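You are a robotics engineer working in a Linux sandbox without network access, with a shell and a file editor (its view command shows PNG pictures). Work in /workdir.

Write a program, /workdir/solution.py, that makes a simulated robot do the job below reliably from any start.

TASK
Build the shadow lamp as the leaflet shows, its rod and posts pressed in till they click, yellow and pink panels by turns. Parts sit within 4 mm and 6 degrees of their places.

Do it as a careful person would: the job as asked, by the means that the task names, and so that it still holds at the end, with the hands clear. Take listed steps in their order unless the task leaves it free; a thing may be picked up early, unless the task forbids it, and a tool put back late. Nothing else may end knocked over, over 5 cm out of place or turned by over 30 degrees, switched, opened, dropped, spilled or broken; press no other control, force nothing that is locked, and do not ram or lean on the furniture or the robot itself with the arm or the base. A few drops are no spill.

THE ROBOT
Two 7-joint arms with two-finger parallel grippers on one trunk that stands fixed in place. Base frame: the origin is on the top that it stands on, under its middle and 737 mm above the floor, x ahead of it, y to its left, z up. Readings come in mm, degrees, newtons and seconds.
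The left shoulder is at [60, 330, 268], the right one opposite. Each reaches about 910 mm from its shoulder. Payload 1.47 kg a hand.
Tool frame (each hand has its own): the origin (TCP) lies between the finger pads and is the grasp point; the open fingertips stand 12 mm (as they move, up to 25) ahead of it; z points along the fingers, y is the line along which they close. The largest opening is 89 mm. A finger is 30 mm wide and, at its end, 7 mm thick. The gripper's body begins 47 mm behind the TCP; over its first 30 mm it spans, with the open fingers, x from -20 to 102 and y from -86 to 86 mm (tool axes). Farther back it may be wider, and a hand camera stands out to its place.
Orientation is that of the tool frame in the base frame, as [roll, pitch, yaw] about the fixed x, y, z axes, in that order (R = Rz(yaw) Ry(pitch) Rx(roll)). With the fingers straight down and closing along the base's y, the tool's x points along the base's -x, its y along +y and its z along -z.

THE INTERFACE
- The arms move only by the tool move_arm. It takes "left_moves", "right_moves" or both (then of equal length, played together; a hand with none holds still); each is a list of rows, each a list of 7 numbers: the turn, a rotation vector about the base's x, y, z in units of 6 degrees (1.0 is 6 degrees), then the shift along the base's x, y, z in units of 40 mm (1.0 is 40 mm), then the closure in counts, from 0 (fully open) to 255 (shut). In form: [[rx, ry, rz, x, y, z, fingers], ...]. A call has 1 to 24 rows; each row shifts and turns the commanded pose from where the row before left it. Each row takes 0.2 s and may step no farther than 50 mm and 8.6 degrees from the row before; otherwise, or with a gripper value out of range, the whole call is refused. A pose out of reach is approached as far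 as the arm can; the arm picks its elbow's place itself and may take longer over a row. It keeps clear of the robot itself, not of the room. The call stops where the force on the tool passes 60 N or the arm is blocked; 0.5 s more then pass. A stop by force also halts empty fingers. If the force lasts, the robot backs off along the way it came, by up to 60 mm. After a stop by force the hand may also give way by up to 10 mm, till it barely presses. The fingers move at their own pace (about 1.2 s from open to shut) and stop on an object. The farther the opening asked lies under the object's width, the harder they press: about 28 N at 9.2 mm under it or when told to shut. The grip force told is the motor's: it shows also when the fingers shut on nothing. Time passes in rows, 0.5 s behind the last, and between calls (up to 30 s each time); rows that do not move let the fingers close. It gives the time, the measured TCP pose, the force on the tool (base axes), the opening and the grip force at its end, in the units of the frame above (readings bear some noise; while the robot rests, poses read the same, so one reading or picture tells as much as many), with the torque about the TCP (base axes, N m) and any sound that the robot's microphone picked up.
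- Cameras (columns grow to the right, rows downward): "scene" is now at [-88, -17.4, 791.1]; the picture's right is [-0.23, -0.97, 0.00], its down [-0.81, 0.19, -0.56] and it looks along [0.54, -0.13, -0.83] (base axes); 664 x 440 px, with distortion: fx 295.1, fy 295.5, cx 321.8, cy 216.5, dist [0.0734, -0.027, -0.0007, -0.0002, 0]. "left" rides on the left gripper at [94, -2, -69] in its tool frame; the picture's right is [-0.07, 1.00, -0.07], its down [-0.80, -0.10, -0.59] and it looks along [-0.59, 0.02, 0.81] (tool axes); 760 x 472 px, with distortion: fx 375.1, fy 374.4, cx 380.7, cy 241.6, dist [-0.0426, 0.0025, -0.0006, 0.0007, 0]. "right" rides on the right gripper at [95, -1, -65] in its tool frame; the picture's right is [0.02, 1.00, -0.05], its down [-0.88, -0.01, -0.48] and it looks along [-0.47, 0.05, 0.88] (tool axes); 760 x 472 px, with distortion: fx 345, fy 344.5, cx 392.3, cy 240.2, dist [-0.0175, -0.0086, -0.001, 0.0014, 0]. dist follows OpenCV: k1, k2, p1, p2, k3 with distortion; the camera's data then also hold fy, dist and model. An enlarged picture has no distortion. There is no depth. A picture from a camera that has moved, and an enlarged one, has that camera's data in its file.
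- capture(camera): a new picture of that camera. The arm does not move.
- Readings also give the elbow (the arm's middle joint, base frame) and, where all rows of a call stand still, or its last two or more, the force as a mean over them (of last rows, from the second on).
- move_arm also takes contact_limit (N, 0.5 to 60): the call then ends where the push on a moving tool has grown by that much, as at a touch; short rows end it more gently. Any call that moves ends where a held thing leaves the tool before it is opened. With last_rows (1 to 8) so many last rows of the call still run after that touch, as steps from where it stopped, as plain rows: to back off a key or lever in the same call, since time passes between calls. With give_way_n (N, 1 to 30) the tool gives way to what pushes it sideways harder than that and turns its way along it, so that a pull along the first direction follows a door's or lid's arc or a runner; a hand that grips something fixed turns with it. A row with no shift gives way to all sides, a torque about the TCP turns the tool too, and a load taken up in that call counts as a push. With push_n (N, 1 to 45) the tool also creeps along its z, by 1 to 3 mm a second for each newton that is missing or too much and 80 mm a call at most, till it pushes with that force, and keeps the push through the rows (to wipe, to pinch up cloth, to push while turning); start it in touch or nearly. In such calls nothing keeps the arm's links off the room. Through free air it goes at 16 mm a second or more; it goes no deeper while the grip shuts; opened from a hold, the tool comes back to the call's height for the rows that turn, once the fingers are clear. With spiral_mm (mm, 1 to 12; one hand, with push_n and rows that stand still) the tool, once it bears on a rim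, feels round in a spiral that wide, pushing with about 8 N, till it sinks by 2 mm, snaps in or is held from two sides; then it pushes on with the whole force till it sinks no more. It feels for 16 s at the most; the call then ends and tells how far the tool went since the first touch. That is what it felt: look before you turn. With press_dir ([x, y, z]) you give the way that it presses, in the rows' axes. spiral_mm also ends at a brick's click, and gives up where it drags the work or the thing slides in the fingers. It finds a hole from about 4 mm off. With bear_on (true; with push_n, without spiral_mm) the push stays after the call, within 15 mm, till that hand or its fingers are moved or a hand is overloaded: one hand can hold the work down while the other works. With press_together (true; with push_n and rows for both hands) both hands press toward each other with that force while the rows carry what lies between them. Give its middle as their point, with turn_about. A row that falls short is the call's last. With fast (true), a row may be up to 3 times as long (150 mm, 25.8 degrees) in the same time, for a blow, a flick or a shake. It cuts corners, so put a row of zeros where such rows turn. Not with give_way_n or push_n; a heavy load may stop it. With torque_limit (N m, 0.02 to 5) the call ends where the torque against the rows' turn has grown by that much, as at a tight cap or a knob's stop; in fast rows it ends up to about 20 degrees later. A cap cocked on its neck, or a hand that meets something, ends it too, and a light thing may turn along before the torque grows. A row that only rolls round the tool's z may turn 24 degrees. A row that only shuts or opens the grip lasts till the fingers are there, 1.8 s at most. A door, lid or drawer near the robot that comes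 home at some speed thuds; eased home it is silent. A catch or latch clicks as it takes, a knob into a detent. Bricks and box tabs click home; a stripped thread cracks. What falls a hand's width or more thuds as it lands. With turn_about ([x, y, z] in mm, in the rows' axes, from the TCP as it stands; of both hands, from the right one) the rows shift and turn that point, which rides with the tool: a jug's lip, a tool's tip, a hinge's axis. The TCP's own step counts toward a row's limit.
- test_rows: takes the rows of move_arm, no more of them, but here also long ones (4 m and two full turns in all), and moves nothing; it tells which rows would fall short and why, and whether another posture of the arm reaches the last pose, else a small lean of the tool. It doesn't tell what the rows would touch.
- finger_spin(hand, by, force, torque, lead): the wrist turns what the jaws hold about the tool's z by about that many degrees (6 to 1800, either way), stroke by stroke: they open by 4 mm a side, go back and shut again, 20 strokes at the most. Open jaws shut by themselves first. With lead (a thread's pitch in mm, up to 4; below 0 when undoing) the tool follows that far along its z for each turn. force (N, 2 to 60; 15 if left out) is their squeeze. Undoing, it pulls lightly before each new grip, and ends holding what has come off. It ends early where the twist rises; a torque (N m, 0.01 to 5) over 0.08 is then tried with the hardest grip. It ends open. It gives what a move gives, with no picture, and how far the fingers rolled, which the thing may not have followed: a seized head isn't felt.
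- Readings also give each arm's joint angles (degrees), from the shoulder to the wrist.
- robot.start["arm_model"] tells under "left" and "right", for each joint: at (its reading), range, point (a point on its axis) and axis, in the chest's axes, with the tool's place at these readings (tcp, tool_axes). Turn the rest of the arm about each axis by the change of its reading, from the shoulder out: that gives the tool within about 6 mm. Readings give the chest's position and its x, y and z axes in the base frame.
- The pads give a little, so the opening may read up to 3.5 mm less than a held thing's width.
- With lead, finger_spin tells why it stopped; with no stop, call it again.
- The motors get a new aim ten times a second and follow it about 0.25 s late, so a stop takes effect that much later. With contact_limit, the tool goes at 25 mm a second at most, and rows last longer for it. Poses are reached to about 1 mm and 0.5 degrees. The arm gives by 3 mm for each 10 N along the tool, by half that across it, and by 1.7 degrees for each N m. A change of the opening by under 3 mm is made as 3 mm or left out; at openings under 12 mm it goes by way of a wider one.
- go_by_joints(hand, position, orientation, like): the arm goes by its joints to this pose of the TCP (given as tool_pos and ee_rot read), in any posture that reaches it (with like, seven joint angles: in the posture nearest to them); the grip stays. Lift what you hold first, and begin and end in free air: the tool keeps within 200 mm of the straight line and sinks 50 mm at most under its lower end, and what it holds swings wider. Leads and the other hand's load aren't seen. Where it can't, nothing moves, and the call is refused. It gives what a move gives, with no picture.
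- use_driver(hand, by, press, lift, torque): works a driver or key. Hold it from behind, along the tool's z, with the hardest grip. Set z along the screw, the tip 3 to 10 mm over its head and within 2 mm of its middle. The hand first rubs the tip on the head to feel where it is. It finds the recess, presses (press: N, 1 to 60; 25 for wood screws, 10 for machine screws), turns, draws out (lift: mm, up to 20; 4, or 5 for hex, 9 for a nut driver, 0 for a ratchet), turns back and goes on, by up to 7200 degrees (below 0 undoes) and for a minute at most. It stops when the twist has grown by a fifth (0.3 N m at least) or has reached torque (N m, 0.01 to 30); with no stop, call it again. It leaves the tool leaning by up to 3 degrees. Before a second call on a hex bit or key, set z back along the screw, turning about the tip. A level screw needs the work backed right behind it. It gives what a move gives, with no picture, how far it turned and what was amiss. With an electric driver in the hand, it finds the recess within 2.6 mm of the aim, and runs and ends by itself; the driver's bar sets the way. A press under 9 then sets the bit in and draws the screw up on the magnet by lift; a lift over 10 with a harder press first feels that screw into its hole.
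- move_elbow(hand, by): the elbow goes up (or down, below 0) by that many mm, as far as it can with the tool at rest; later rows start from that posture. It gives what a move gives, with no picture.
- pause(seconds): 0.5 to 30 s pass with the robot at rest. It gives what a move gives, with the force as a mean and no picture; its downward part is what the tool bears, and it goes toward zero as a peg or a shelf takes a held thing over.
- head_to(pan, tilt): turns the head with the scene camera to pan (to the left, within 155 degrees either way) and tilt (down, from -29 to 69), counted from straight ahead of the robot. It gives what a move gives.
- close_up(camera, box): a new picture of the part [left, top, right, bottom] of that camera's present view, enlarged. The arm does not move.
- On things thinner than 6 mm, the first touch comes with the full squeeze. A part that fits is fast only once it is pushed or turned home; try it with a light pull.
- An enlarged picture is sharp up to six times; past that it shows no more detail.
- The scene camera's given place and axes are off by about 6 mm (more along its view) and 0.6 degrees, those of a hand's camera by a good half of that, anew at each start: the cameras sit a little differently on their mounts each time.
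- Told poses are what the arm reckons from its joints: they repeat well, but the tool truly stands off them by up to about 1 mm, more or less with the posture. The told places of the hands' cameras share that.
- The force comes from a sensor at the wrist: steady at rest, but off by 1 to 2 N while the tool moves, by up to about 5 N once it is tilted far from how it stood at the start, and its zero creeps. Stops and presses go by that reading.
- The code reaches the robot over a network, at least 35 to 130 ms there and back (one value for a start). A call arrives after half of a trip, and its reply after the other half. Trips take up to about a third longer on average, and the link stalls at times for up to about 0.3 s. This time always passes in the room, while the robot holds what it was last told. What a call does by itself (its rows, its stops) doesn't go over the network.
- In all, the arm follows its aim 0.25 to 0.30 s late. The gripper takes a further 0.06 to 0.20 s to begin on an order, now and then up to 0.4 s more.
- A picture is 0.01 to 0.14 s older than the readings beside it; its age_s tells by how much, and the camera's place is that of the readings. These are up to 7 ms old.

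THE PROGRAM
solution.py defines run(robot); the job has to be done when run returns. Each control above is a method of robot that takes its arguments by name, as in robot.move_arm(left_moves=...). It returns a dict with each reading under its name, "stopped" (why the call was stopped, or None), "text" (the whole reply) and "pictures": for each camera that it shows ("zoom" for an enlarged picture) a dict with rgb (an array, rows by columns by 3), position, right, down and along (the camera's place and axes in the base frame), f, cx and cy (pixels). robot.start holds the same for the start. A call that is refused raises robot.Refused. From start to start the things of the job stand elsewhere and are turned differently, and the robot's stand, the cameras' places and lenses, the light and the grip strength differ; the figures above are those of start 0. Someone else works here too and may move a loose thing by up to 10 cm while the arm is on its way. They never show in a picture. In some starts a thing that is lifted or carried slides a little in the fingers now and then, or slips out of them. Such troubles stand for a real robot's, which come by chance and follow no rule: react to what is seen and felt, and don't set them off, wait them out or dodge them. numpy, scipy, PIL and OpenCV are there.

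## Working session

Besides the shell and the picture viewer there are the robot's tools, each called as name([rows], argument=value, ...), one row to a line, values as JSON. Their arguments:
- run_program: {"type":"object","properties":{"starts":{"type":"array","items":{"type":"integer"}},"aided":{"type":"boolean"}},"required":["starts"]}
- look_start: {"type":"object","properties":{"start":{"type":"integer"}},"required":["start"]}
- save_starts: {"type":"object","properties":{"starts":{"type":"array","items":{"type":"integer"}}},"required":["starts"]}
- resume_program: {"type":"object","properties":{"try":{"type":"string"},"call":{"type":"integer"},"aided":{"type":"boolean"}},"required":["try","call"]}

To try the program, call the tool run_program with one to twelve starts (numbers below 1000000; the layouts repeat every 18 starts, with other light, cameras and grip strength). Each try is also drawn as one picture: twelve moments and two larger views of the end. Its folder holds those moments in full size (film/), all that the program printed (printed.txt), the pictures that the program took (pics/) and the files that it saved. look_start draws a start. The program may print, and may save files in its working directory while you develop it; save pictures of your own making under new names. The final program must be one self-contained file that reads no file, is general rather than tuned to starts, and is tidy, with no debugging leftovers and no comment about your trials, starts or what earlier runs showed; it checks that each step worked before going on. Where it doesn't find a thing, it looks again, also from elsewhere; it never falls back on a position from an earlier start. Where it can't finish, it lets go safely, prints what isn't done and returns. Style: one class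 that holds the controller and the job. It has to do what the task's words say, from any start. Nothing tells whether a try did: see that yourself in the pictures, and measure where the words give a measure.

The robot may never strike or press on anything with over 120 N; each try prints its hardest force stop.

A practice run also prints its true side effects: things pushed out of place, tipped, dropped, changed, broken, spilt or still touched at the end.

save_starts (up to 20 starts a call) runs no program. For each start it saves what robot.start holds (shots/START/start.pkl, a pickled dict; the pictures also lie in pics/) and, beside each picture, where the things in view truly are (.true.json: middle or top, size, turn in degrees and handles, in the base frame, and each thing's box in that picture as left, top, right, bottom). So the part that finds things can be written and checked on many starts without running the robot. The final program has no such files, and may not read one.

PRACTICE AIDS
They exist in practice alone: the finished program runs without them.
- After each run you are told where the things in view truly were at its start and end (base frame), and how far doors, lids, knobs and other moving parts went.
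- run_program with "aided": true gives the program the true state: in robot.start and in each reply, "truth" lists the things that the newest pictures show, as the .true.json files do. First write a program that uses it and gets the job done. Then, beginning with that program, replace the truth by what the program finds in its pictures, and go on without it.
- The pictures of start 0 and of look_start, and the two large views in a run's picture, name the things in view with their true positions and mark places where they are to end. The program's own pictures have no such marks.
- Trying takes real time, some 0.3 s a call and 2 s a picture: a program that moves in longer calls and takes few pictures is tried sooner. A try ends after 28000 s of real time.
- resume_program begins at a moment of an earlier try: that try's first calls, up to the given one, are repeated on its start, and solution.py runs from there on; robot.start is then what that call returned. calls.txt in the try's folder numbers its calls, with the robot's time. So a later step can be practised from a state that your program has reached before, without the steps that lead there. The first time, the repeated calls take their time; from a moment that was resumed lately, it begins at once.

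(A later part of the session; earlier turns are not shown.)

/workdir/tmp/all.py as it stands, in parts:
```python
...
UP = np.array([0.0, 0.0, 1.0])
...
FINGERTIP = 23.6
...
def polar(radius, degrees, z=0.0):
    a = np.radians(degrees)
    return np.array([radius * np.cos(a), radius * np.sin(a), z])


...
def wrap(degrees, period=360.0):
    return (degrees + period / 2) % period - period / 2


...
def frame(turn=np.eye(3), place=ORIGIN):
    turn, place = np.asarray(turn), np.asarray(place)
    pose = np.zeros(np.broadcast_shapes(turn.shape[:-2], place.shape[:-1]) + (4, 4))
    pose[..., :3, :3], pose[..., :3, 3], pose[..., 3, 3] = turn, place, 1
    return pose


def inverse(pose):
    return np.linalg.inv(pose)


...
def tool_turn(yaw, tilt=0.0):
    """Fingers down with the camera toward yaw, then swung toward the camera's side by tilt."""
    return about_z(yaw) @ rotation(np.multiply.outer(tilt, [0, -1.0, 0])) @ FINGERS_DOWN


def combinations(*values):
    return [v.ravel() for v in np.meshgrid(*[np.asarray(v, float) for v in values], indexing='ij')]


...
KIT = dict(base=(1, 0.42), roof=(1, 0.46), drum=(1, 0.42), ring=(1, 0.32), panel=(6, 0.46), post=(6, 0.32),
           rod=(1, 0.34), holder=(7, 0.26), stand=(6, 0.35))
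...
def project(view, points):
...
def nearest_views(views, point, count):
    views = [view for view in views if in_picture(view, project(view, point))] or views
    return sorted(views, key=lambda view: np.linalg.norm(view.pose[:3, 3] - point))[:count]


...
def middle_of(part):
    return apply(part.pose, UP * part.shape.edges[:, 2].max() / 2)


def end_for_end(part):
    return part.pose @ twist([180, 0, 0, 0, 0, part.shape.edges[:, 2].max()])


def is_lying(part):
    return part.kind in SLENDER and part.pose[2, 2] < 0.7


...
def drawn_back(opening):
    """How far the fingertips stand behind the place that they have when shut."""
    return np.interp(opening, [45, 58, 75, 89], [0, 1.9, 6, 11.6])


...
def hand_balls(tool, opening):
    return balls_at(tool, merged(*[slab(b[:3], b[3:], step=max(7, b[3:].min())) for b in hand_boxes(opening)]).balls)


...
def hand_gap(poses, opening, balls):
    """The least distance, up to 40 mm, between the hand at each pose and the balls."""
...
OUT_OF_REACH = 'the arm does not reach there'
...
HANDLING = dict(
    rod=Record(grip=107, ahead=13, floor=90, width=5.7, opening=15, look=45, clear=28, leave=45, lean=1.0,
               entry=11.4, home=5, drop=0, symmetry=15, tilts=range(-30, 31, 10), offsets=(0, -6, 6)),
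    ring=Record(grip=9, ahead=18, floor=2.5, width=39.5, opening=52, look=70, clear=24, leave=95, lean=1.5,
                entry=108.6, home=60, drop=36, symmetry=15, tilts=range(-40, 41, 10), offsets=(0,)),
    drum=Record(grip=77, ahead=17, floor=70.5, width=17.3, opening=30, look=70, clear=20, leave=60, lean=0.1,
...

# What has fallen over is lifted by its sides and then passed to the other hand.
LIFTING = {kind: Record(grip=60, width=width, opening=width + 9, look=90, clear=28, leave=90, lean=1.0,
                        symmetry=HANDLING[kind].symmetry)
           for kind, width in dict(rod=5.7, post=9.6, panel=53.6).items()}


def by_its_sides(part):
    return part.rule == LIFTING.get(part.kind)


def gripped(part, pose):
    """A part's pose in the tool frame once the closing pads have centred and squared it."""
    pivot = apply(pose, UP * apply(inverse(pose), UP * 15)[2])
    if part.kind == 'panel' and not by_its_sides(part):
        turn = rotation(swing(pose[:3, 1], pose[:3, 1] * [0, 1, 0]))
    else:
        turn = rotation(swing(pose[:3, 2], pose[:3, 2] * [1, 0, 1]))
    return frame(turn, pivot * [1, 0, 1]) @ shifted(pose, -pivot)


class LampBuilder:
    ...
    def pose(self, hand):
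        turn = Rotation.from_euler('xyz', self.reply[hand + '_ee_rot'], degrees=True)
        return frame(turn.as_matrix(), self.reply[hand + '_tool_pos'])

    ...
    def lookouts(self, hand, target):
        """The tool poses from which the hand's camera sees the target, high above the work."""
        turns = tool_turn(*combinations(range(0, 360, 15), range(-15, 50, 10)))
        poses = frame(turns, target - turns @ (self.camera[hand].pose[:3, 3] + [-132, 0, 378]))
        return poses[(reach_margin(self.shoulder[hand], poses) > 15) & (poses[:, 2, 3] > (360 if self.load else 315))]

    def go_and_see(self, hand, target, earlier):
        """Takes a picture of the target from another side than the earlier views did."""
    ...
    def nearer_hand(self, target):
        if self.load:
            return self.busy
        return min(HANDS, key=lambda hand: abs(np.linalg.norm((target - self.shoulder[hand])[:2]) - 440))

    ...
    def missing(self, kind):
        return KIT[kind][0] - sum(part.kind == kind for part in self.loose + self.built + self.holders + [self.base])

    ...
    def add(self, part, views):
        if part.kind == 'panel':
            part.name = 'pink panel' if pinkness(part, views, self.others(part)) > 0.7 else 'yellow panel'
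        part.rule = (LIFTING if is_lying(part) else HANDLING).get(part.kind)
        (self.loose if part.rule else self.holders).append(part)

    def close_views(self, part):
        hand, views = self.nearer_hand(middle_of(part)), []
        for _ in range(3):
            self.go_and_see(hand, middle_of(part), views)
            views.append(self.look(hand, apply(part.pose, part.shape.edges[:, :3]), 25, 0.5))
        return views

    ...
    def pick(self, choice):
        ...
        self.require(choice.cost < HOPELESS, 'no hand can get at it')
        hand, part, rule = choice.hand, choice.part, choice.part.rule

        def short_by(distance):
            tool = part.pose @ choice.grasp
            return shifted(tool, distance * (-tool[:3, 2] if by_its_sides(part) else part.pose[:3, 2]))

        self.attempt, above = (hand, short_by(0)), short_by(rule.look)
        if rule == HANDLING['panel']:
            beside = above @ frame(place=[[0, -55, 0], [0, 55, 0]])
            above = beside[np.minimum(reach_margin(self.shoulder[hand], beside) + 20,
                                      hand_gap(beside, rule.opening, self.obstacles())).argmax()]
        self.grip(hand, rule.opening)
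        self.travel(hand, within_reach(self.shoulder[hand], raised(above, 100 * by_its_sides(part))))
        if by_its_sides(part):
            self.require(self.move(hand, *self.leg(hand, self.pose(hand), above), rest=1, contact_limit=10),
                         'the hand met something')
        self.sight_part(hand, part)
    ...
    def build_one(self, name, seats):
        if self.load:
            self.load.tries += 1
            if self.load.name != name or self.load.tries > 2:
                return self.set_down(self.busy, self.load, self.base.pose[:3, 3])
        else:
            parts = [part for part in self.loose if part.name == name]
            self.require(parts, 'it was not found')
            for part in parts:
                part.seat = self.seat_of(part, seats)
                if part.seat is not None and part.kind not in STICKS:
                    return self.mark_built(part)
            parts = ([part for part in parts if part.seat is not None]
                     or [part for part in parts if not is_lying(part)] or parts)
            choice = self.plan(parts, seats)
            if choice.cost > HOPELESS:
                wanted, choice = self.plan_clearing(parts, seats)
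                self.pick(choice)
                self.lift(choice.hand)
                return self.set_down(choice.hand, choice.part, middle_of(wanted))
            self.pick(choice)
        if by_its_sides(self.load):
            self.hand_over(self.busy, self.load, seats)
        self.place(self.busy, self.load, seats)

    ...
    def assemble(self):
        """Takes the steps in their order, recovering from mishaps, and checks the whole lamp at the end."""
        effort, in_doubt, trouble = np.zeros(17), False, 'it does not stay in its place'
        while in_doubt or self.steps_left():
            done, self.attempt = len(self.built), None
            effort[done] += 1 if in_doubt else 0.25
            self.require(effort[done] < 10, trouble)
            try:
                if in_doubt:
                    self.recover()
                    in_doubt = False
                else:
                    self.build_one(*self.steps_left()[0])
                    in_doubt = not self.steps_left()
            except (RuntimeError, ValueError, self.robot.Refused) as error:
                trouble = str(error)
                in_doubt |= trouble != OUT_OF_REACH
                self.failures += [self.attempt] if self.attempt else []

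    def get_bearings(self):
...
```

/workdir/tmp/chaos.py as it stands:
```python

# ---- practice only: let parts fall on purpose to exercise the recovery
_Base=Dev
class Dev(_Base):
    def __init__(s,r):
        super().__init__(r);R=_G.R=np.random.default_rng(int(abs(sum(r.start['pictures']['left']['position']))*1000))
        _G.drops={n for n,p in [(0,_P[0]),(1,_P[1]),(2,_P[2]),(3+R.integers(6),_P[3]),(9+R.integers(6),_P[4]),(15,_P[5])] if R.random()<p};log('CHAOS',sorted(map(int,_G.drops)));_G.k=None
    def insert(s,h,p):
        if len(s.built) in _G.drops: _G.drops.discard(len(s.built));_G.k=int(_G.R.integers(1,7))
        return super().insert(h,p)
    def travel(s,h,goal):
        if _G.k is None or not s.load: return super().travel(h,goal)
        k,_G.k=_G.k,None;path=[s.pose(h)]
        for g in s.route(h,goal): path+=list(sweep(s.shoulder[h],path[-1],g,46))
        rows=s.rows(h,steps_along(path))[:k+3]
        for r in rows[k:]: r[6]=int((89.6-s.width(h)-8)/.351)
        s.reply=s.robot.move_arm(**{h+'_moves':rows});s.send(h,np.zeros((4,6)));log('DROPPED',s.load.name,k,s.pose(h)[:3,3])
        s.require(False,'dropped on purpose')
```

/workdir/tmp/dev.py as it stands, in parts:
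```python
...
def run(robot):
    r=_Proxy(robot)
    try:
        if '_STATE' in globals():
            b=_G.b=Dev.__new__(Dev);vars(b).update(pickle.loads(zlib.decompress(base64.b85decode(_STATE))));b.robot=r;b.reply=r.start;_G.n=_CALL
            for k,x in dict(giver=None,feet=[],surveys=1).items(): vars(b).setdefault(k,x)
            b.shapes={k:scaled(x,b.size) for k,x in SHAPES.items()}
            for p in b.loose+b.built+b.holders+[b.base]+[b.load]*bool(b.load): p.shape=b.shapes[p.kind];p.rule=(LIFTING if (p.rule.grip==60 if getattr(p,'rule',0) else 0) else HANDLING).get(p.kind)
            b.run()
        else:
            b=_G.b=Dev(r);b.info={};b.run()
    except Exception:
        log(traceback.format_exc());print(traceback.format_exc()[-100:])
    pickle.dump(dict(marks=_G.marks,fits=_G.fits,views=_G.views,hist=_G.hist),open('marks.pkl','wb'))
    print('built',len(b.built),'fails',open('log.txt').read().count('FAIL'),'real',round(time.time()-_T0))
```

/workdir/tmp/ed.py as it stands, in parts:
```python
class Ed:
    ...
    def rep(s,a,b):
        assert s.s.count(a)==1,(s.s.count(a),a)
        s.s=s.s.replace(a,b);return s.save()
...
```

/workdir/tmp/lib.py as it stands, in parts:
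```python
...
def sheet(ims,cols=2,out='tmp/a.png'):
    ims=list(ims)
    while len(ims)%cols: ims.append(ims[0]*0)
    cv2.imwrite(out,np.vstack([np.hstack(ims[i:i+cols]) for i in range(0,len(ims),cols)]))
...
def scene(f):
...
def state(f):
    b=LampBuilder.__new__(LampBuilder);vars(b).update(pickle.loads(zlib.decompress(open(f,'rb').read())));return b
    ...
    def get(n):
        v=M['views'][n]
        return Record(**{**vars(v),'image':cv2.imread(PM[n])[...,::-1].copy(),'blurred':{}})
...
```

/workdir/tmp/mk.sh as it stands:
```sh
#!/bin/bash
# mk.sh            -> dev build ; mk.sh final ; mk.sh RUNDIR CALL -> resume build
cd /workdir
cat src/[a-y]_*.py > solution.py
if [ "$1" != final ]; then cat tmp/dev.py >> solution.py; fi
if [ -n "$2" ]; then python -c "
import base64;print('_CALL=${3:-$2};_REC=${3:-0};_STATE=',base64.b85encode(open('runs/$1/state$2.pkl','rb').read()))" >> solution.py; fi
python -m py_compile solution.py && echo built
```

View /workdir/tmp/a.png

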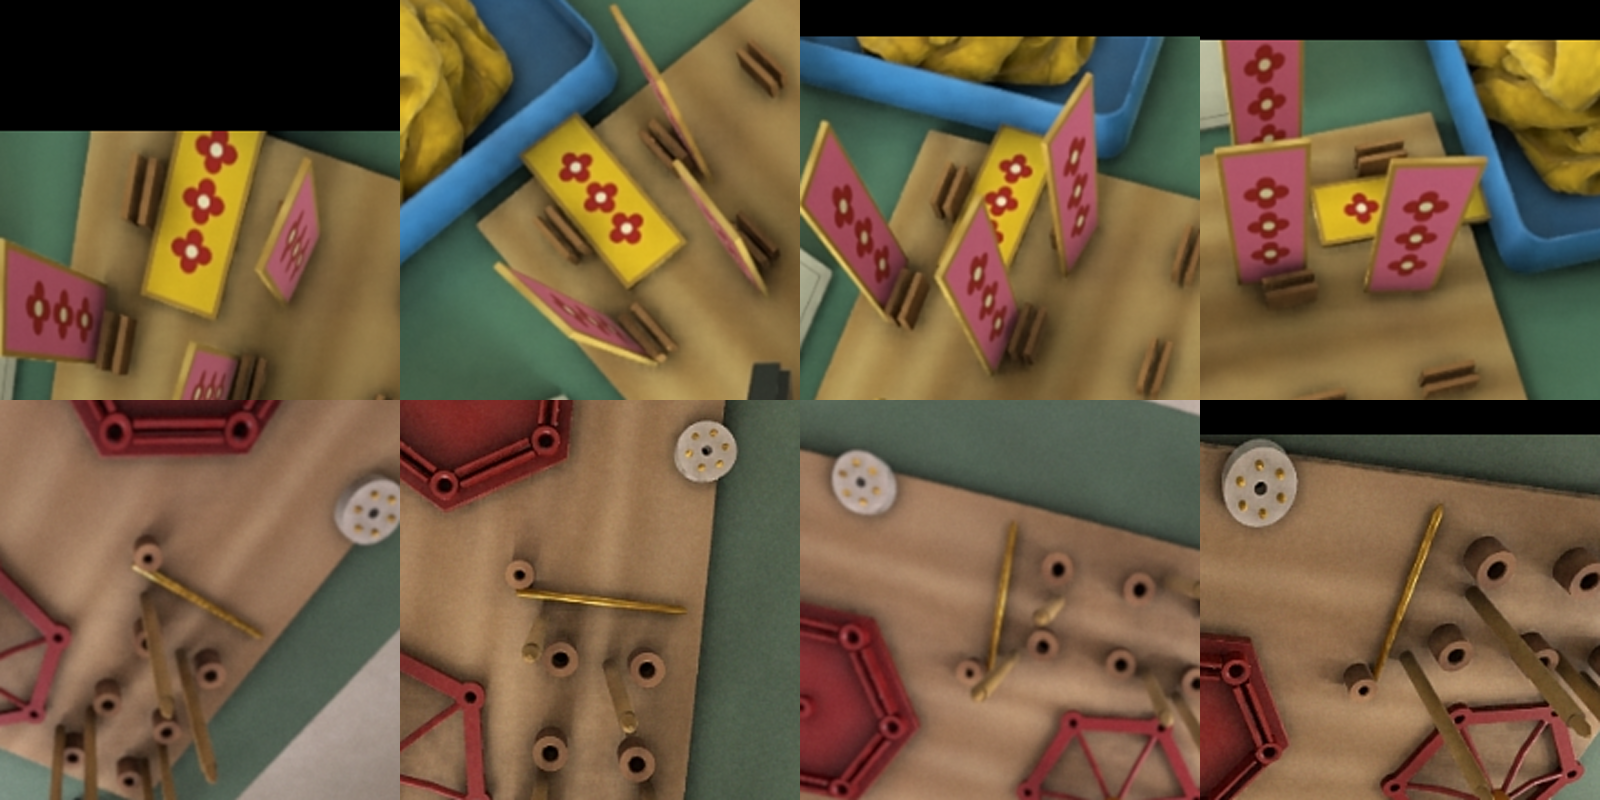

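```bash
cd /workdir && python - <<EOF
exec(open('tmp/lib.py').read())
b,V,T=scene('runs/032_start56/survey180.pkl')
for c in ([846,-82,4],[373,-242,3],[373,-242,6],[846,-82,80],[373,-242,80],[900,0,80]):
    c=np.array(c,float);print(c,len(b.lookouts(b.nearer_hand(c),c)))
EOF
grep -vE "sits" runs/032_start56/log.txt | awk -F'[][]' '$2>=377 && $2<=392' | cut -c1-200; echo; grep -vE "^\[[0-9]+\]   at" runs/032_start65/log.txt | awk -F'[][]' '$2>=135 && $2<=330' | cut -c1-170 | head -50
```

```text
[846. -82.   4.] 0
[ 373. -242.    3.] 38
[ 373. -242.    6.] 59
[846. -82.  80.] 12
[ 373. -242.   80.] 110
[900.   0.  80.] 6
[377] INSPECT rod 0.50 [0.64, 0.63, 0.64, 0.55, 0.49, 0.67, 0.67, 0.57, 0.49, 0.51] True [ 373.  -242.3    3.9] est-true [-0.  -0.3 -2.1] tilt 89.5/90
[377] found roo64@243,-107 dru71@608,-260 rin70@486,-297 yel62@791,-101 pin62@703,-125 yel62@707,-221 pin63@788,-238 pin59@784,-37 yel59@699,-28 pos55@216,-207 pos54@330,-254 pos51@354,-204 pos51@247,
[377] PLAN rod SIDE [ 370.9 -182.4    3.3] right tilt 16 spin 86 gap 1.9 reach 83 cost 295 t=734 real=865
[381]   at [ 413.2 -253.   207.1] err [-0.2  0.2 -0.1  0.4  0.6  0.2] J [ 18  -4 -16 124  17  80 -93] w 14.4
[383]   fit sight_part rod sup 0.71 n 50 strain 0.9 d [-0.2 -0.   0.4 -1.2 -0.3 -0.7] est-true [-0.9 -0.6 -2.6] tilt 89.3/90
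[391]     pick [ 384.  -229.4   34.7] F [-0.1  0.2  0.8] w 14.4 STOP
[391] FAIL the fingers met something
[391] RECOVER

[150] INSPECT rod 0.59 [0.7, 0.7, 0.7, 0.47, 0.7, 0.58, 0.58, 0.58, 0.47, 0.52] True [536.  102.1  27.8] est-true [-0.   0.1 -2.2] tilt 68.1/68
[150] found roo66@397,-153 dru65@648,115 rin69@674,345 pin67@596,346 yel64@543,447 yel64@604,455 pin63@497,359 yel65@450,457 pin64@398,376 pos56@593,-32 pos56@539,-42 pos
[150] PLAN rod SIDE [557.4  50.7   5.4] left tilt -4 spin -39 gap 0.3 reach 120 cost 151 t=275 real=353
[156]   fit sight_part rod sup 0.57 n 66 strain 0.9 d [ 0.6  0.2  0.2  0.5 -0.3  1.4] est-true [ 0.4 -0.5 -0.1] tilt 67.4/68
[167] PLAN rod  [329.  -72.  289.2] right tilt -18 spin -22 gap 13.2 reach 84 cost 6 t=313 real=392
[171]   fit sight_part rod sup 0.56 n 112 strain 1.7 d [ 1.  -3.3 -2.7  1.9 -0.2  0.1] est-true [-2.8  6.8 -5.3] tilt 40.9/43
[181]   seat spin -11 gap 40.0 reach 51
[186]   fit sight_seat sup 0.71 n 786 strain 1.3 d [-0.  -0.   0.2 -0.6  0.1 -0.4] 
[187]   fit views_from_head sup 0.76 n 724 strain 0.9 d [-0.1  0.  -0.3  0.6  0.   0. ] 
[187]   fit hand rod sup 0.51 n 154 strain 1.8 d [-0.2 -0.5  0.  -0.1 -0.5 -0.2] est-true [-4.3 -1.9 -8.1] tilt 0.4/5
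[196]     lower [-0.7 -0.1 -2.4] F [ 0.  -0.2  0.5] w 5.6 
[203]   fit views_from_head sup 0.74 n 703 strain 0.9 d [-0.1 -0.  -0.3  0.5 -0.4 -0.1] 
[203]   sits rod False [-1.3  4.9 -0.   0.3 -0.3  9.7]
[203] FAIL it does not sit in its place
[203] RECOVER
[261] INSPECT rod 0.51 [0.6, 0.78, 0.61, 0.78, 0.54, 0.6, 0.6, 0.64, 0.53, 0.72] True [488.6 169.7  78. ] est-true [-0.4 -0.3  0. ] tilt 5.6/6
[261] found roo66@397,-153 dru67@648,115 rin59@674,345 pin62@596,346 pin62@398,376 pin61@497,359 yel64@449,457 yel61@543,447 yel61@603,455 pos57@593,-33 pos55@524,-149 po
[261] PLAN rod  [484.  166.2  18.3] left tilt -6 spin 50 gap 40.0 reach 117 cost 3 t=462 real=587
[266]   fit sight_part rod sup 0.69 n 69 strain 0.8 d [ 0.4 -0.6  0.   0.9  0.3 -0.1] est-true [-0.2 -0.4 -0. ] tilt 4.8/6
[283]   fit views_from_head sup 0.73 n 706 strain 0.5 d [ 0.1  0.1 -0.   0.2  0.3 -0.3] 
[283]   sits rod True [-1.3  5.3 -0.  -0.  -0.2  1. ]
[289]     press_on_tip [483.8 165.4 162.9] F [0.1 0.  3.7] w 0.0 
[291]   ev None | snap
[291]     press [484.4 164.7 162.2] F [-1.3  2.7  9.2] w 0.0 
[293] PLAN ring  [673.7 344.9   4.7] left tilt -20 spin -43 gap 16.2 reach 44 cost 18 t=499 real=646
[298]   fit sight_part ring sup 0.83 n 89 strain 2.3 d [-0.7  0.7  0.   0.   0.1  1.1] est-true [-0.3  0.   0.3] tilt 0.3/0
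[304]   seat spin -36 gap 8.5 reach 92
[309]   fit sight_seat sup 0.74 n 1302 strain 0.5 d [ 0.   0.  -0.   0.6  0.5  0.1] 
[310]   fit views_from_head sup 0.74 n 760 strain 0.7 d [ 0.1  0.1  0.  -0.5 -0.2 -0.3] 
[310]   fit hand ring sup 0.68 n 185 strain 1.8 d [-0.1  0.2  0.   0.4 -0.4  0.2] est-true [-0.2  0.5  0.1] tilt 0.3/0
[320]     lower [ 0.3  1.  37. ] F [-0.5  0.7  0.1] w 39.5 
[324]   fit views_from_head sup 0.75 n 688 strain 0.6 d [ 0.1  0.1  0.  -0.5 -0.2 -0.3] 
[324]   sits ring True [-0.  -0.1 -0.   0.7 -0.5  0.7]
[324] PLAN drum  [647.8 114.6   5. ] left tilt 0 spin 59 gap 40.0 reach 83 cost 4 t=540 real=699
[329]   fit sight_part drum sup 0.83 n 169 strain 3.0 d [ 0.  -0.2  0.  -0.4 -0.3 -1.2] est-true [-0.6 -0.9 -2.5] tilt 0.2/0
```

```bash
cd /workdir && ls runs/032_start56 | grep state | tr '\n' ' ' && python - <<EOF
exec(open('tmp/lib.py').read())
b=state('runs/032_start56/state137.pkl')
for z in (3,4.3,6,8,80):
    c=np.array([373,-242,z],float);print(c,len(b.lookouts(b.nearer_hand(c),c)))
EOF
grep -n "lookouts" src/*.py; grep -vE "^\[[0-9]+\]   at|sits" runs/032_start52/log.txt | awk -F'[][]' '$2>=1060' | cut -c1-170 | head -20; python - <<EOF
exec(open('tmp/lib.py').read())
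ims=[]
import re
f65=sorted(glob.glob('runs/032_start65/survey*.pkl'),key=lambda s:int(s.split('survey')[1][:-4]))[2]
for f,c in (('runs/032_start52/survey1114.pkl',[577,312,34]),(f65,[727,102,36])):
    b,V,T=scene(f)
    print([t for t in T if t.get('tilt',0)>20])
    for v in nearest_views(V,np.array(c,float),4):
        x,y=project(v,np.array(c,float)).astype(int)
        im=cv2.copyMakeBorder(v.image[...,::-1],130,130,130,130,0)[y:y+260,x:x+260]
        ims.append(cv2.resize(im,(400,400),interpolation=cv2.INTER_CUBIC))
sheet(ims,4)
EOF
```

```text
state137.pkl state180.pkl state227.pkl state272.pkl state319.pkl state377.pkl state391.pkl state436.pkl state76.pkl state91.pkl [ 373. -242.    3.] 0
[ 373.  -242.     4.3] 0
[ 373. -242.    6.] 19
[ 373. -242.    8.] 38
[ 373. -242.   80.] 110
src/m_control.py:185:    def lookouts(self, hand, target):
src/m_control.py:193:        poses, shoulder = self.lookouts(hand, target), self.shoulder[hand]
src/n_survey.py:35:                if self.missing(kind) and len(self.lookouts(self.nearer_hand(middle_of(part)), middle_of(part))):
[1060]   fit sight_part panel sup 0.77 n 183 strain 1.8 d [ 0.2  0.1 -0.5  0.3  0.1  0. ] est-true [-0.6  0.6 -1.2] tilt 0.1/0
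[1067]   seat spin -36 gap 4.9 reach 100
[1070] DROPPED pink panel 1 [512.4 249.9 275.6]
[1070] FAIL dropped on purpose
[1070] RECOVER
[1129] INSPECT pink panel 0.54 [0.8, 0.8, 0.8, 0.55, 0.49] True [575.9 311.7  32.7] est-true [-1.1 -0.3 -1.3] tilt 90.2/90
[1129] found roo59@201,-67 pin56@698,214 pin54@529,263L holders 12
[1129] PLAN pink panel  [698.1 213.8   6.9] left tilt 5 spin 47 gap 40.0 reach 72 cost 39 t=1725 real=2213
[1134]   fit sight_part panel sup 0.78 n 183 strain 2.1 d [ 0.1 -0.2 -0.   0.5 -0.9 -0.2] est-true [-0.5 -0.3 -1.2] tilt 0.2/0
[1141]   seat spin 33 gap 3.9 reach 108
[1147]   fit sight_seat sup 0.62 n 802 strain 0.8 d [-0.  -0.   0.  -0.4  0.3  0. ] 
[1148]   fit views_from_head sup 0.70 n 526 strain 0.5 d [-0.   0.1 -0.   0.4 -0.4 -0.6] 
[1148]   fit hand panel sup 0.67 n 294 strain 1.6 d [ 0.1 -0.2 -0.1  0.  -0.2  0.2] est-true [-0.6  0.2 -0.9] tilt 0.3/0
[1157]     lower [ 0.1 -0.2 -0.1] F [-0.1  0.1  2.2] w 4.0 
[1162]   fit views_from_head sup 0.71 n 649 strain 0.6 d [-0.1  0.1 -0.   0.4 -0.4 -0.6] 
[1162] FAIL no hand can get at it
[1162] RECOVER
[1216] INSPECT pink panel 0.58 [0.79, 0.79, 0.79, 0.55, 0.43] True [576.1 311.9  32.6] est-true [-0.9 -0.1 -1.4] tilt 90.2/90
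[1216] found roo59@201,-67 pin58@529,263L holders 12
[1216] FAIL no hand can get at it
[{'name': 'pink lamp panel', 'centre': [577.0, 312.0, 34.0], 'size': [54.0, 4.0, 136.0], 'yaw': 134.0, 'tilt': 90, 'foot_top_z': [8.0, 61.0]}]
[{'name': 'shadow drum', 'centre': [727.0, 102.0, 36.0], 'size': [84.0, 84.0, 86.0], 'yaw': 74.0, 'tilt': 90, 'foot_top_z': [-21.0, 93.0]}]
```

View /workdir/tmp/a.png

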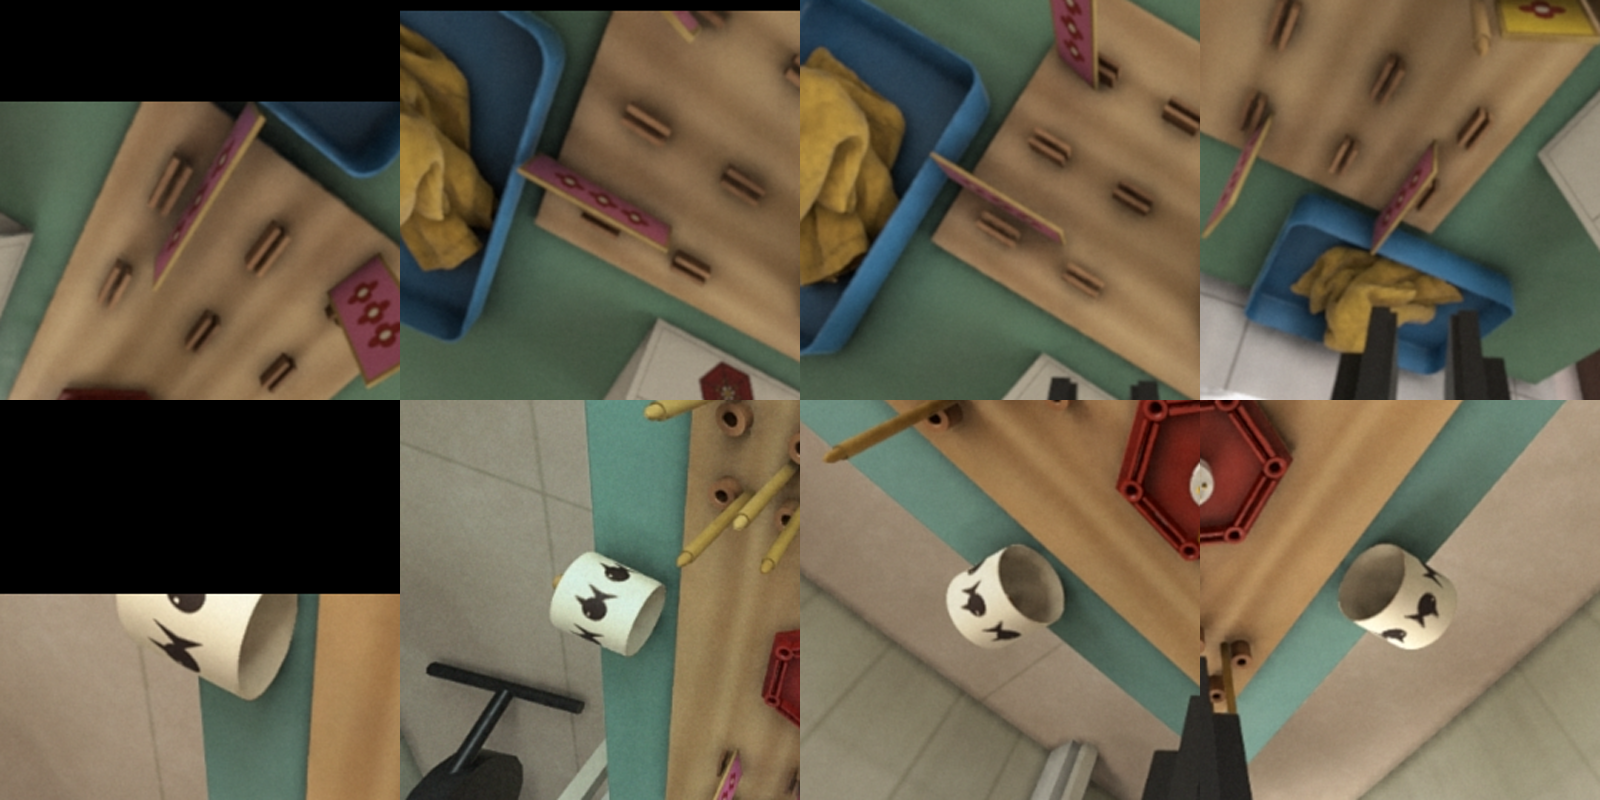

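```bash
cd /workdir && cat tmp/ed.py && python - <<'EOF'
exec(open('tmp/ed.py').read())
n=Ed('n')
n.rep("""                if self.missing(kind) and len(self.lookouts(self.nearer_hand(middle_of(part)), middle_of(part))):""",
      """                if self.missing(kind) and len(self.lookouts(self.nearer_hand(aim_at(part)), aim_at(part))):""")
n=Ed('n')
n.rep("""        hand, views = self.nearer_hand(middle_of(part)), []
        for _ in range(3):
            self.go_and_see(hand, middle_of(part), views)""","""        hand, views = self.nearer_hand(aim_at(part)), []
        for _ in range(3):
            self.go_and_see(hand, aim_at(part), views)""")
n=Ed('n')
n.rep("""        part.rule = (LIFTING if is_lying(part) else HANDLING).get(part.kind)
""","""        part.rule = rule_for(part)
""")
Ed('c').rep("""def end_for_end(part):""",'''def aim_at(part):
    """The point to look at for a part, high enough to keep the hand above the work."""
    return np.maximum(middle_of(part), [-np.inf, -np.inf, 70])


def end_for_end(part):''')
Ed('m').rep("""LIFTING = {kind: Record(grip=60, width=width, opening=width + 9, look=90, clear=28, leave=90, lean=1.0,
                        symmetry=HANDLING[kind].symmetry)
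           for kind, width in dict(rod=5.7, post=9.6, panel=53.6).items()}


def by_its_sides(part):
    return part.rule == LIFTING.get(part.kind)
""","""LIFTING = {name: Record(grip=60, width=width, opening=width + 9, look=90, clear=clear, leave=90, lean=1.0,
                        symmetry=symmetry, rolls=rolls)
           for name, width, clear, symmetry, rolls in [
               ('rod', 5.7, 28, 15, (0,)), ('post', 9.6, 28, 15, (0,)),
               ('panel', 53.6, 28, 180, (0, -14, 14)), ('panel on edge', 4, 42, 180, (90,))]}


def rule_for(part):
    if not is_lying(part):
        return HANDLING.get(part.kind)
    on_edge = part.kind == 'panel' and abs(part.pose[2, 0]) > abs(part.pose[2, 1])
    return LIFTING['panel on edge' if on_edge else part.kind]


def by_its_sides(part):
    return part.rule in LIFTING.values()
""")
Ed('m').rep("""    if part.kind == 'panel' and not by_its_sides(part):""","""    if part.kind == 'panel' and part.rule != LIFTING['panel']:""")
EOF
grep -n "def side_grips" -A14 src/*.py | cut -c1-170; grep -n "p.rule=(LIFTING" tmp/dev.py | cut -c1-50
```

```text
class Ed:
    def __init__(s,f): s.f=f if '/' in f else __import__('glob').glob(f'/workdir/src/{f}_*.py')[0];s.s=open(s.f).read()
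    def rep(s,a,b):
        assert s.s.count(a)==1,(s.s.count(a),a)
        s.s=s.s.replace(a,b);return s.save()
    def span(s,a,z,b):
        assert s.s.count(a)==1,(s.s.count(a),a)
        i=s.s.index(a);j=s.s.index(z,i+1) if z else len(s.s);s.s=s.s[:i]+b+s.s[j:];return s.save()
    def save(s): open(s.f,'w').write(s.s);return s
src/p_job.py:12:    def side_grips(self, part):
src/p_job.py-13-        """The same for a part that lies: the fingertips' foremost corners reach just past its axis."""
src/p_job.py-14-        by_top, width = HANDLING[part.kind], part.rule.width * self.size
src/p_job.py-15-        taker = frame(tool_turn(np.array([0, 180])), UP * (by_top.grip * self.size + by_top.ahead))
src/p_job.py-16-        heights = np.arange(by_top.floor * self.size - 26, 18, -13)
src/p_job.py-17-        rolls = (0, -14, 14) if part.kind == 'panel' else [0]
src/p_job.py-18-        for side, tilt, roll, height in zip(*combinations((-1, 1), (0, -18, 18, -34, 34), rolls, heights)):
src/p_job.py-19-            turn = tool_turn(90 + roll, 90 * side + tilt)
src/p_job.py-20-            corner = [-13 * np.sign(tilt), 0, FINGERTIP - drawn_back(width) - abs(roll) / 2]
src/p_job.py-21-            tool = frame(turn, [0, 1.5 * side, height] - turn @ corner + UP * turn[2, 0] * corner[0])
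src/p_job.py-22-            room = hand_gap(taker, by_top.opening, hand_balls(tool, width)).max()
src/p_job.py-23-            yield inverse(tool), 1.5 * abs(tilt) + 0.2 * abs(height - heights[1]) + 0.3 * (40 - room) ** 2 + abs(roll)
src/p_job.py-24-
src/p_job.py-25-    def rate(self, part, pose, held, later=False):
src/p_job.py-26-        """Tool poses that hold a part at this pose, all round it, and their cost for each hand."""
136:            for p in b.loose+b.built+b.holders
```

```bash
cd /workdir && python - <<'EOF'
exec(open('tmp/ed.py').read())
Ed('p').rep("""        rolls = (0, -14, 14) if part.kind == 'panel' else [0]
        for side, tilt, roll, height in zip(*combinations((-1, 1), (0, -18, 18, -34, 34), rolls, heights)):
            turn = tool_turn(90 + roll, 90 * side + tilt)
            corner = [-13 * np.sign(tilt), 0, FINGERTIP - drawn_back(width) - abs(roll) / 2]
            tool = frame(turn, [0, 1.5 * side, height] - turn @ corner + UP * turn[2, 0] * corner[0])
            room = hand_gap(taker, by_top.opening, hand_balls(tool, width)).max()
            yield inverse(tool), 1.5 * abs(tilt) + 0.2 * abs(height - heights[1]) + 0.3 * (40 - room) ** 2 + abs(roll)
""","""        for side, tilt, roll, height in zip(*combinations((-1, 1), (0, -18, 18, -34, 34), part.rule.rolls, heights)):
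            turn, skew = tool_turn(90 + roll, 90 * side + tilt), abs(wrap(roll, 90))
            corner = [-13 * np.sign(tilt), 0, FINGERTIP - drawn_back(width) - skew / 2]
            tool = frame(turn, polar(1.5 * side, 90 + roll, height) - turn @ corner + UP * turn[2, 0] * corner[0])
            room = hand_gap(taker, by_top.opening, hand_balls(tool, width)).max()
            yield inverse(tool), 1.5 * abs(tilt) + 0.2 * abs(height - heights[1]) + 0.3 * (40 - room) ** 2 + skew
""")
Ed('p').rep("        if rule == HANDLING['panel']:\n","        if by_its_faces(part):\n")
Ed('m').rep("    if part.kind == 'panel' and part.rule != LIFTING['panel']:","    if by_its_faces(part):")
Ed('m').rep("""    return part.rule in LIFTING.values()
""","""    return part.rule in LIFTING.values()


def by_its_faces(part):
    return part.rule in (HANDLING['panel'], LIFTING['panel on edge'])
""")
Ed('p').rep("""                     or [part for part in parts if not is_lying(part)] or parts)""",
"""                     or [part for part in parts if not is_lying(part)]
                     or [part for part in parts if part.rule == parts[0].rule])""")
Ed('p').rep("""                trouble = str(error)
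                in_doubt |= trouble != OUT_OF_REACH
""","""                trouble = str(error)
                print(f'Trouble with part {done + 1} of {PARTS}: {trouble}.')
                in_doubt |= trouble != OUT_OF_REACH
""")
Ed('p').rep("np.zeros(17), False","np.zeros(PARTS + 1), False")
Ed('m').rep("""# What has fallen over is lifted""","""PARTS = sum(KIT[kind][0] for kind in HANDLING)

# What has fallen over is lifted""")
Ed('tmp/dev.py').rep("p.rule=(LIFTING if (p.rule.grip==60 if getattr(p,'rule',0) else 0) else HANDLING).get(p.kind)","p.rule=rule_for(p)")
EOF
ls runs/032_start52 | grep state11 | tr '\n' ' '; tmp/mk.sh 032_start52 1162; grep -h "ev " runs/029_start36/log.txt | grep -v snap | head
```

```text
state1129.pkl state1162.pkl built
[91]   ev stopped in row 9 (left hand): the held thing left the tool; the commanded pose is now the measured one | None
```

resume_program(try="032_start52", call=1162, aided=true)

```text
start 52: the program ran to its end; ended at 1923 s after 100 calls; force stops 0; side effects: none; picture: runs/034_start52/film.png
truly, at the start (base frame, mm): white light ring middle [655.0, 60.0, 18.0], turned 6.0 degrees; shadow drum middle [553.0, 1.0, 50.0], turned -2.0 degrees; yellow lamp panel middle [611.0, 143.0, 76.0], turned -133.0 degrees; pink lamp panel middle [506.0, 242.0, 76.0], turned -135.0 degrees; yellow lamp panel middle [570.0, 165.0, 76.0], turned -129.0 degrees; pink lamp panel middle [608.0, 260.0, 76.0], turned 46.0 degrees; yellow lamp panel middle [568.0, 310.0, 76.0], turned 47.0 degrees; pink lamp panel middle [699.0, 213.0, 76.0], turned -147.0 degrees; lamp roof middle [201.0, -66.0, 35.0], turned -17.0 degrees; brass pivot rod middle [374.0, -96.0, 67.0], turned -128.0 degrees; bamboo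 post middle [290.0, -267.0, 86.0], turned 116.0 degrees; bamboo post middle [371.0, -210.0, 86.0], turned -28.0 degrees; bamboo post middle [398.0, -177.0, 86.0], turned 14.0 degrees; bamboo post middle [252.0, -250.0, 86.0], turned 151.0 degrees; bamboo post middle [306.0, -162.0, 86.0], turned 133.0 degrees; bamboo post middle [363.0, -118.0, 86.0], turned -161.0 degrees
truly, at the end (base frame, mm): shadow drum middle [417.0, 58.0, 111.0], turned 73.0 degrees; yellow lamp panel middle [356.0, 40.0, 87.0], turned 106.0 degrees; pink lamp panel middle [480.0, 74.0, 87.0], turned 105.0 degrees; yellow lamp panel middle [464.0, 12.0, 87.0], turned -134.0 degrees; pink lamp panel middle [372.0, 103.0, 87.0], turned 46.0 degrees; yellow lamp panel middle [434.0, 120.0, 87.0], turned -14.0 degrees; pink lamp panel middle [402.0, -5.0, 87.0], turned 166.0 degrees; lamp roof middle [418.0, 58.0, 191.0], turned -14.0 degrees; bamboo post middle [490.0, 39.0, 98.0], turned 160.0 degrees; bamboo post middle [398.0, 129.0, 98.0], turned 3.0 degrees; bamboo post middle [346.0, 76.0, 98.0], turned 44.0 degrees; bamboo post middle [366.0, 4.0, 98.0], turned 30.0 degrees; bamboo post middle [438.0, -15.0, 98.0], turned 133.0 degrees; bamboo post middle [470.0, 111.0, 98.0], turned -148.0 degrees; leaflet middle [213.0, 229.0, 129.0], turned 45.0 degrees
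The lamp is built.
built 16 fails 0 real 2175
```

```bash
cd /workdir && grep -vE "^\[[0-9]+\]   at|sits" runs/034_start52/log.txt | cut -c1-160 | head -12; grep -n "^_P" runs/032_start52/solution.py; cp -r src bak/src_035; tmp/mk.sh; (grep "^_P=" runs/032_start52/solution.py; cat tmp/chaos.py) >> solution.py; python -m py_compile solution.py; tail -20 solution.py | head -5 | cut -c1-120
```

```text
[1162] PLAN pink panel SIDE [528.8 262.6  32.9] left tilt -0 spin 50 gap 5.8 reach 117 cost 9 t=1767 real=1969
[1166]   fit sight_part panel sup 0.75 n 183 strain 0.7 d [ 0.3  0.2  0.  -0.4 -0.   1. ] est-true [-1.4 -0.3 -0.2] tilt 90.1/90
[1180] PLAN pink panel  [331.1 -70.3 304.4] right tilt -50 spin -73 gap 40.0 reach 92 cost 38 t=1806 real=2020
[1184]   fit sight_part panel sup 0.65 n 273 strain 0.7 d [ 0.2 -0.3  0.1 -0.4  0.3  1.6] est-true [0.1 0.7 0.5] tilt 50.2/50
[1194]   seat spin -118 gap 4.1 reach 74
[1199]   fit sight_seat sup 0.63 n 622 strain 2.7 d [-0.   0.  -0.4  0.8  0.6  0.7] 
[1200]   fit views_from_head sup 0.70 n 644 strain 1.6 d [-0.1  0.1  0.4 -0.4 -0.9 -1.4] 
[1200]   fit hand panel sup 0.72 n 260 strain 1.6 d [-0.  -0.2  0.  -0.1  0.4 -0.4] est-true [-0.1  1.2  0. ] tilt 0.2/0
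[1206]     lower [-0.5  0.1 -0.3] F [ 1.  -0.6  3.6] w 4.0 
[1211]   fit views_from_head sup 0.71 n 645 strain 1.6 d [-0.1  0.1  0.4 -0.3 -0.9 -1.3] 
[1211] PLAN roof  [201.2 -66.6   6.6] right tilt 0 spin -19 gap 28.8 reach 36 cost 1 t=1842 real=2080
[1216]   fit sight_part roof sup 0.67 n 388 strain 2.8 d [ 0.1  0.1 -0.3 -0.1  0.4  1.2] est-true [ 0.  -0.3  0.6] tilt 0.2/0
1913:_P=[.3,.45,.35,.7,.7,.6]
built
    print('built',len(b.built),'fails',open('log.txt').read().count('FAIL'),'real',round(time.time()-_T0))
_P=[.3,.45,.35,.7,.7,.6]

# ---- practice only: let parts fall on purpose to exercise the recovery
_Base=Dev
```

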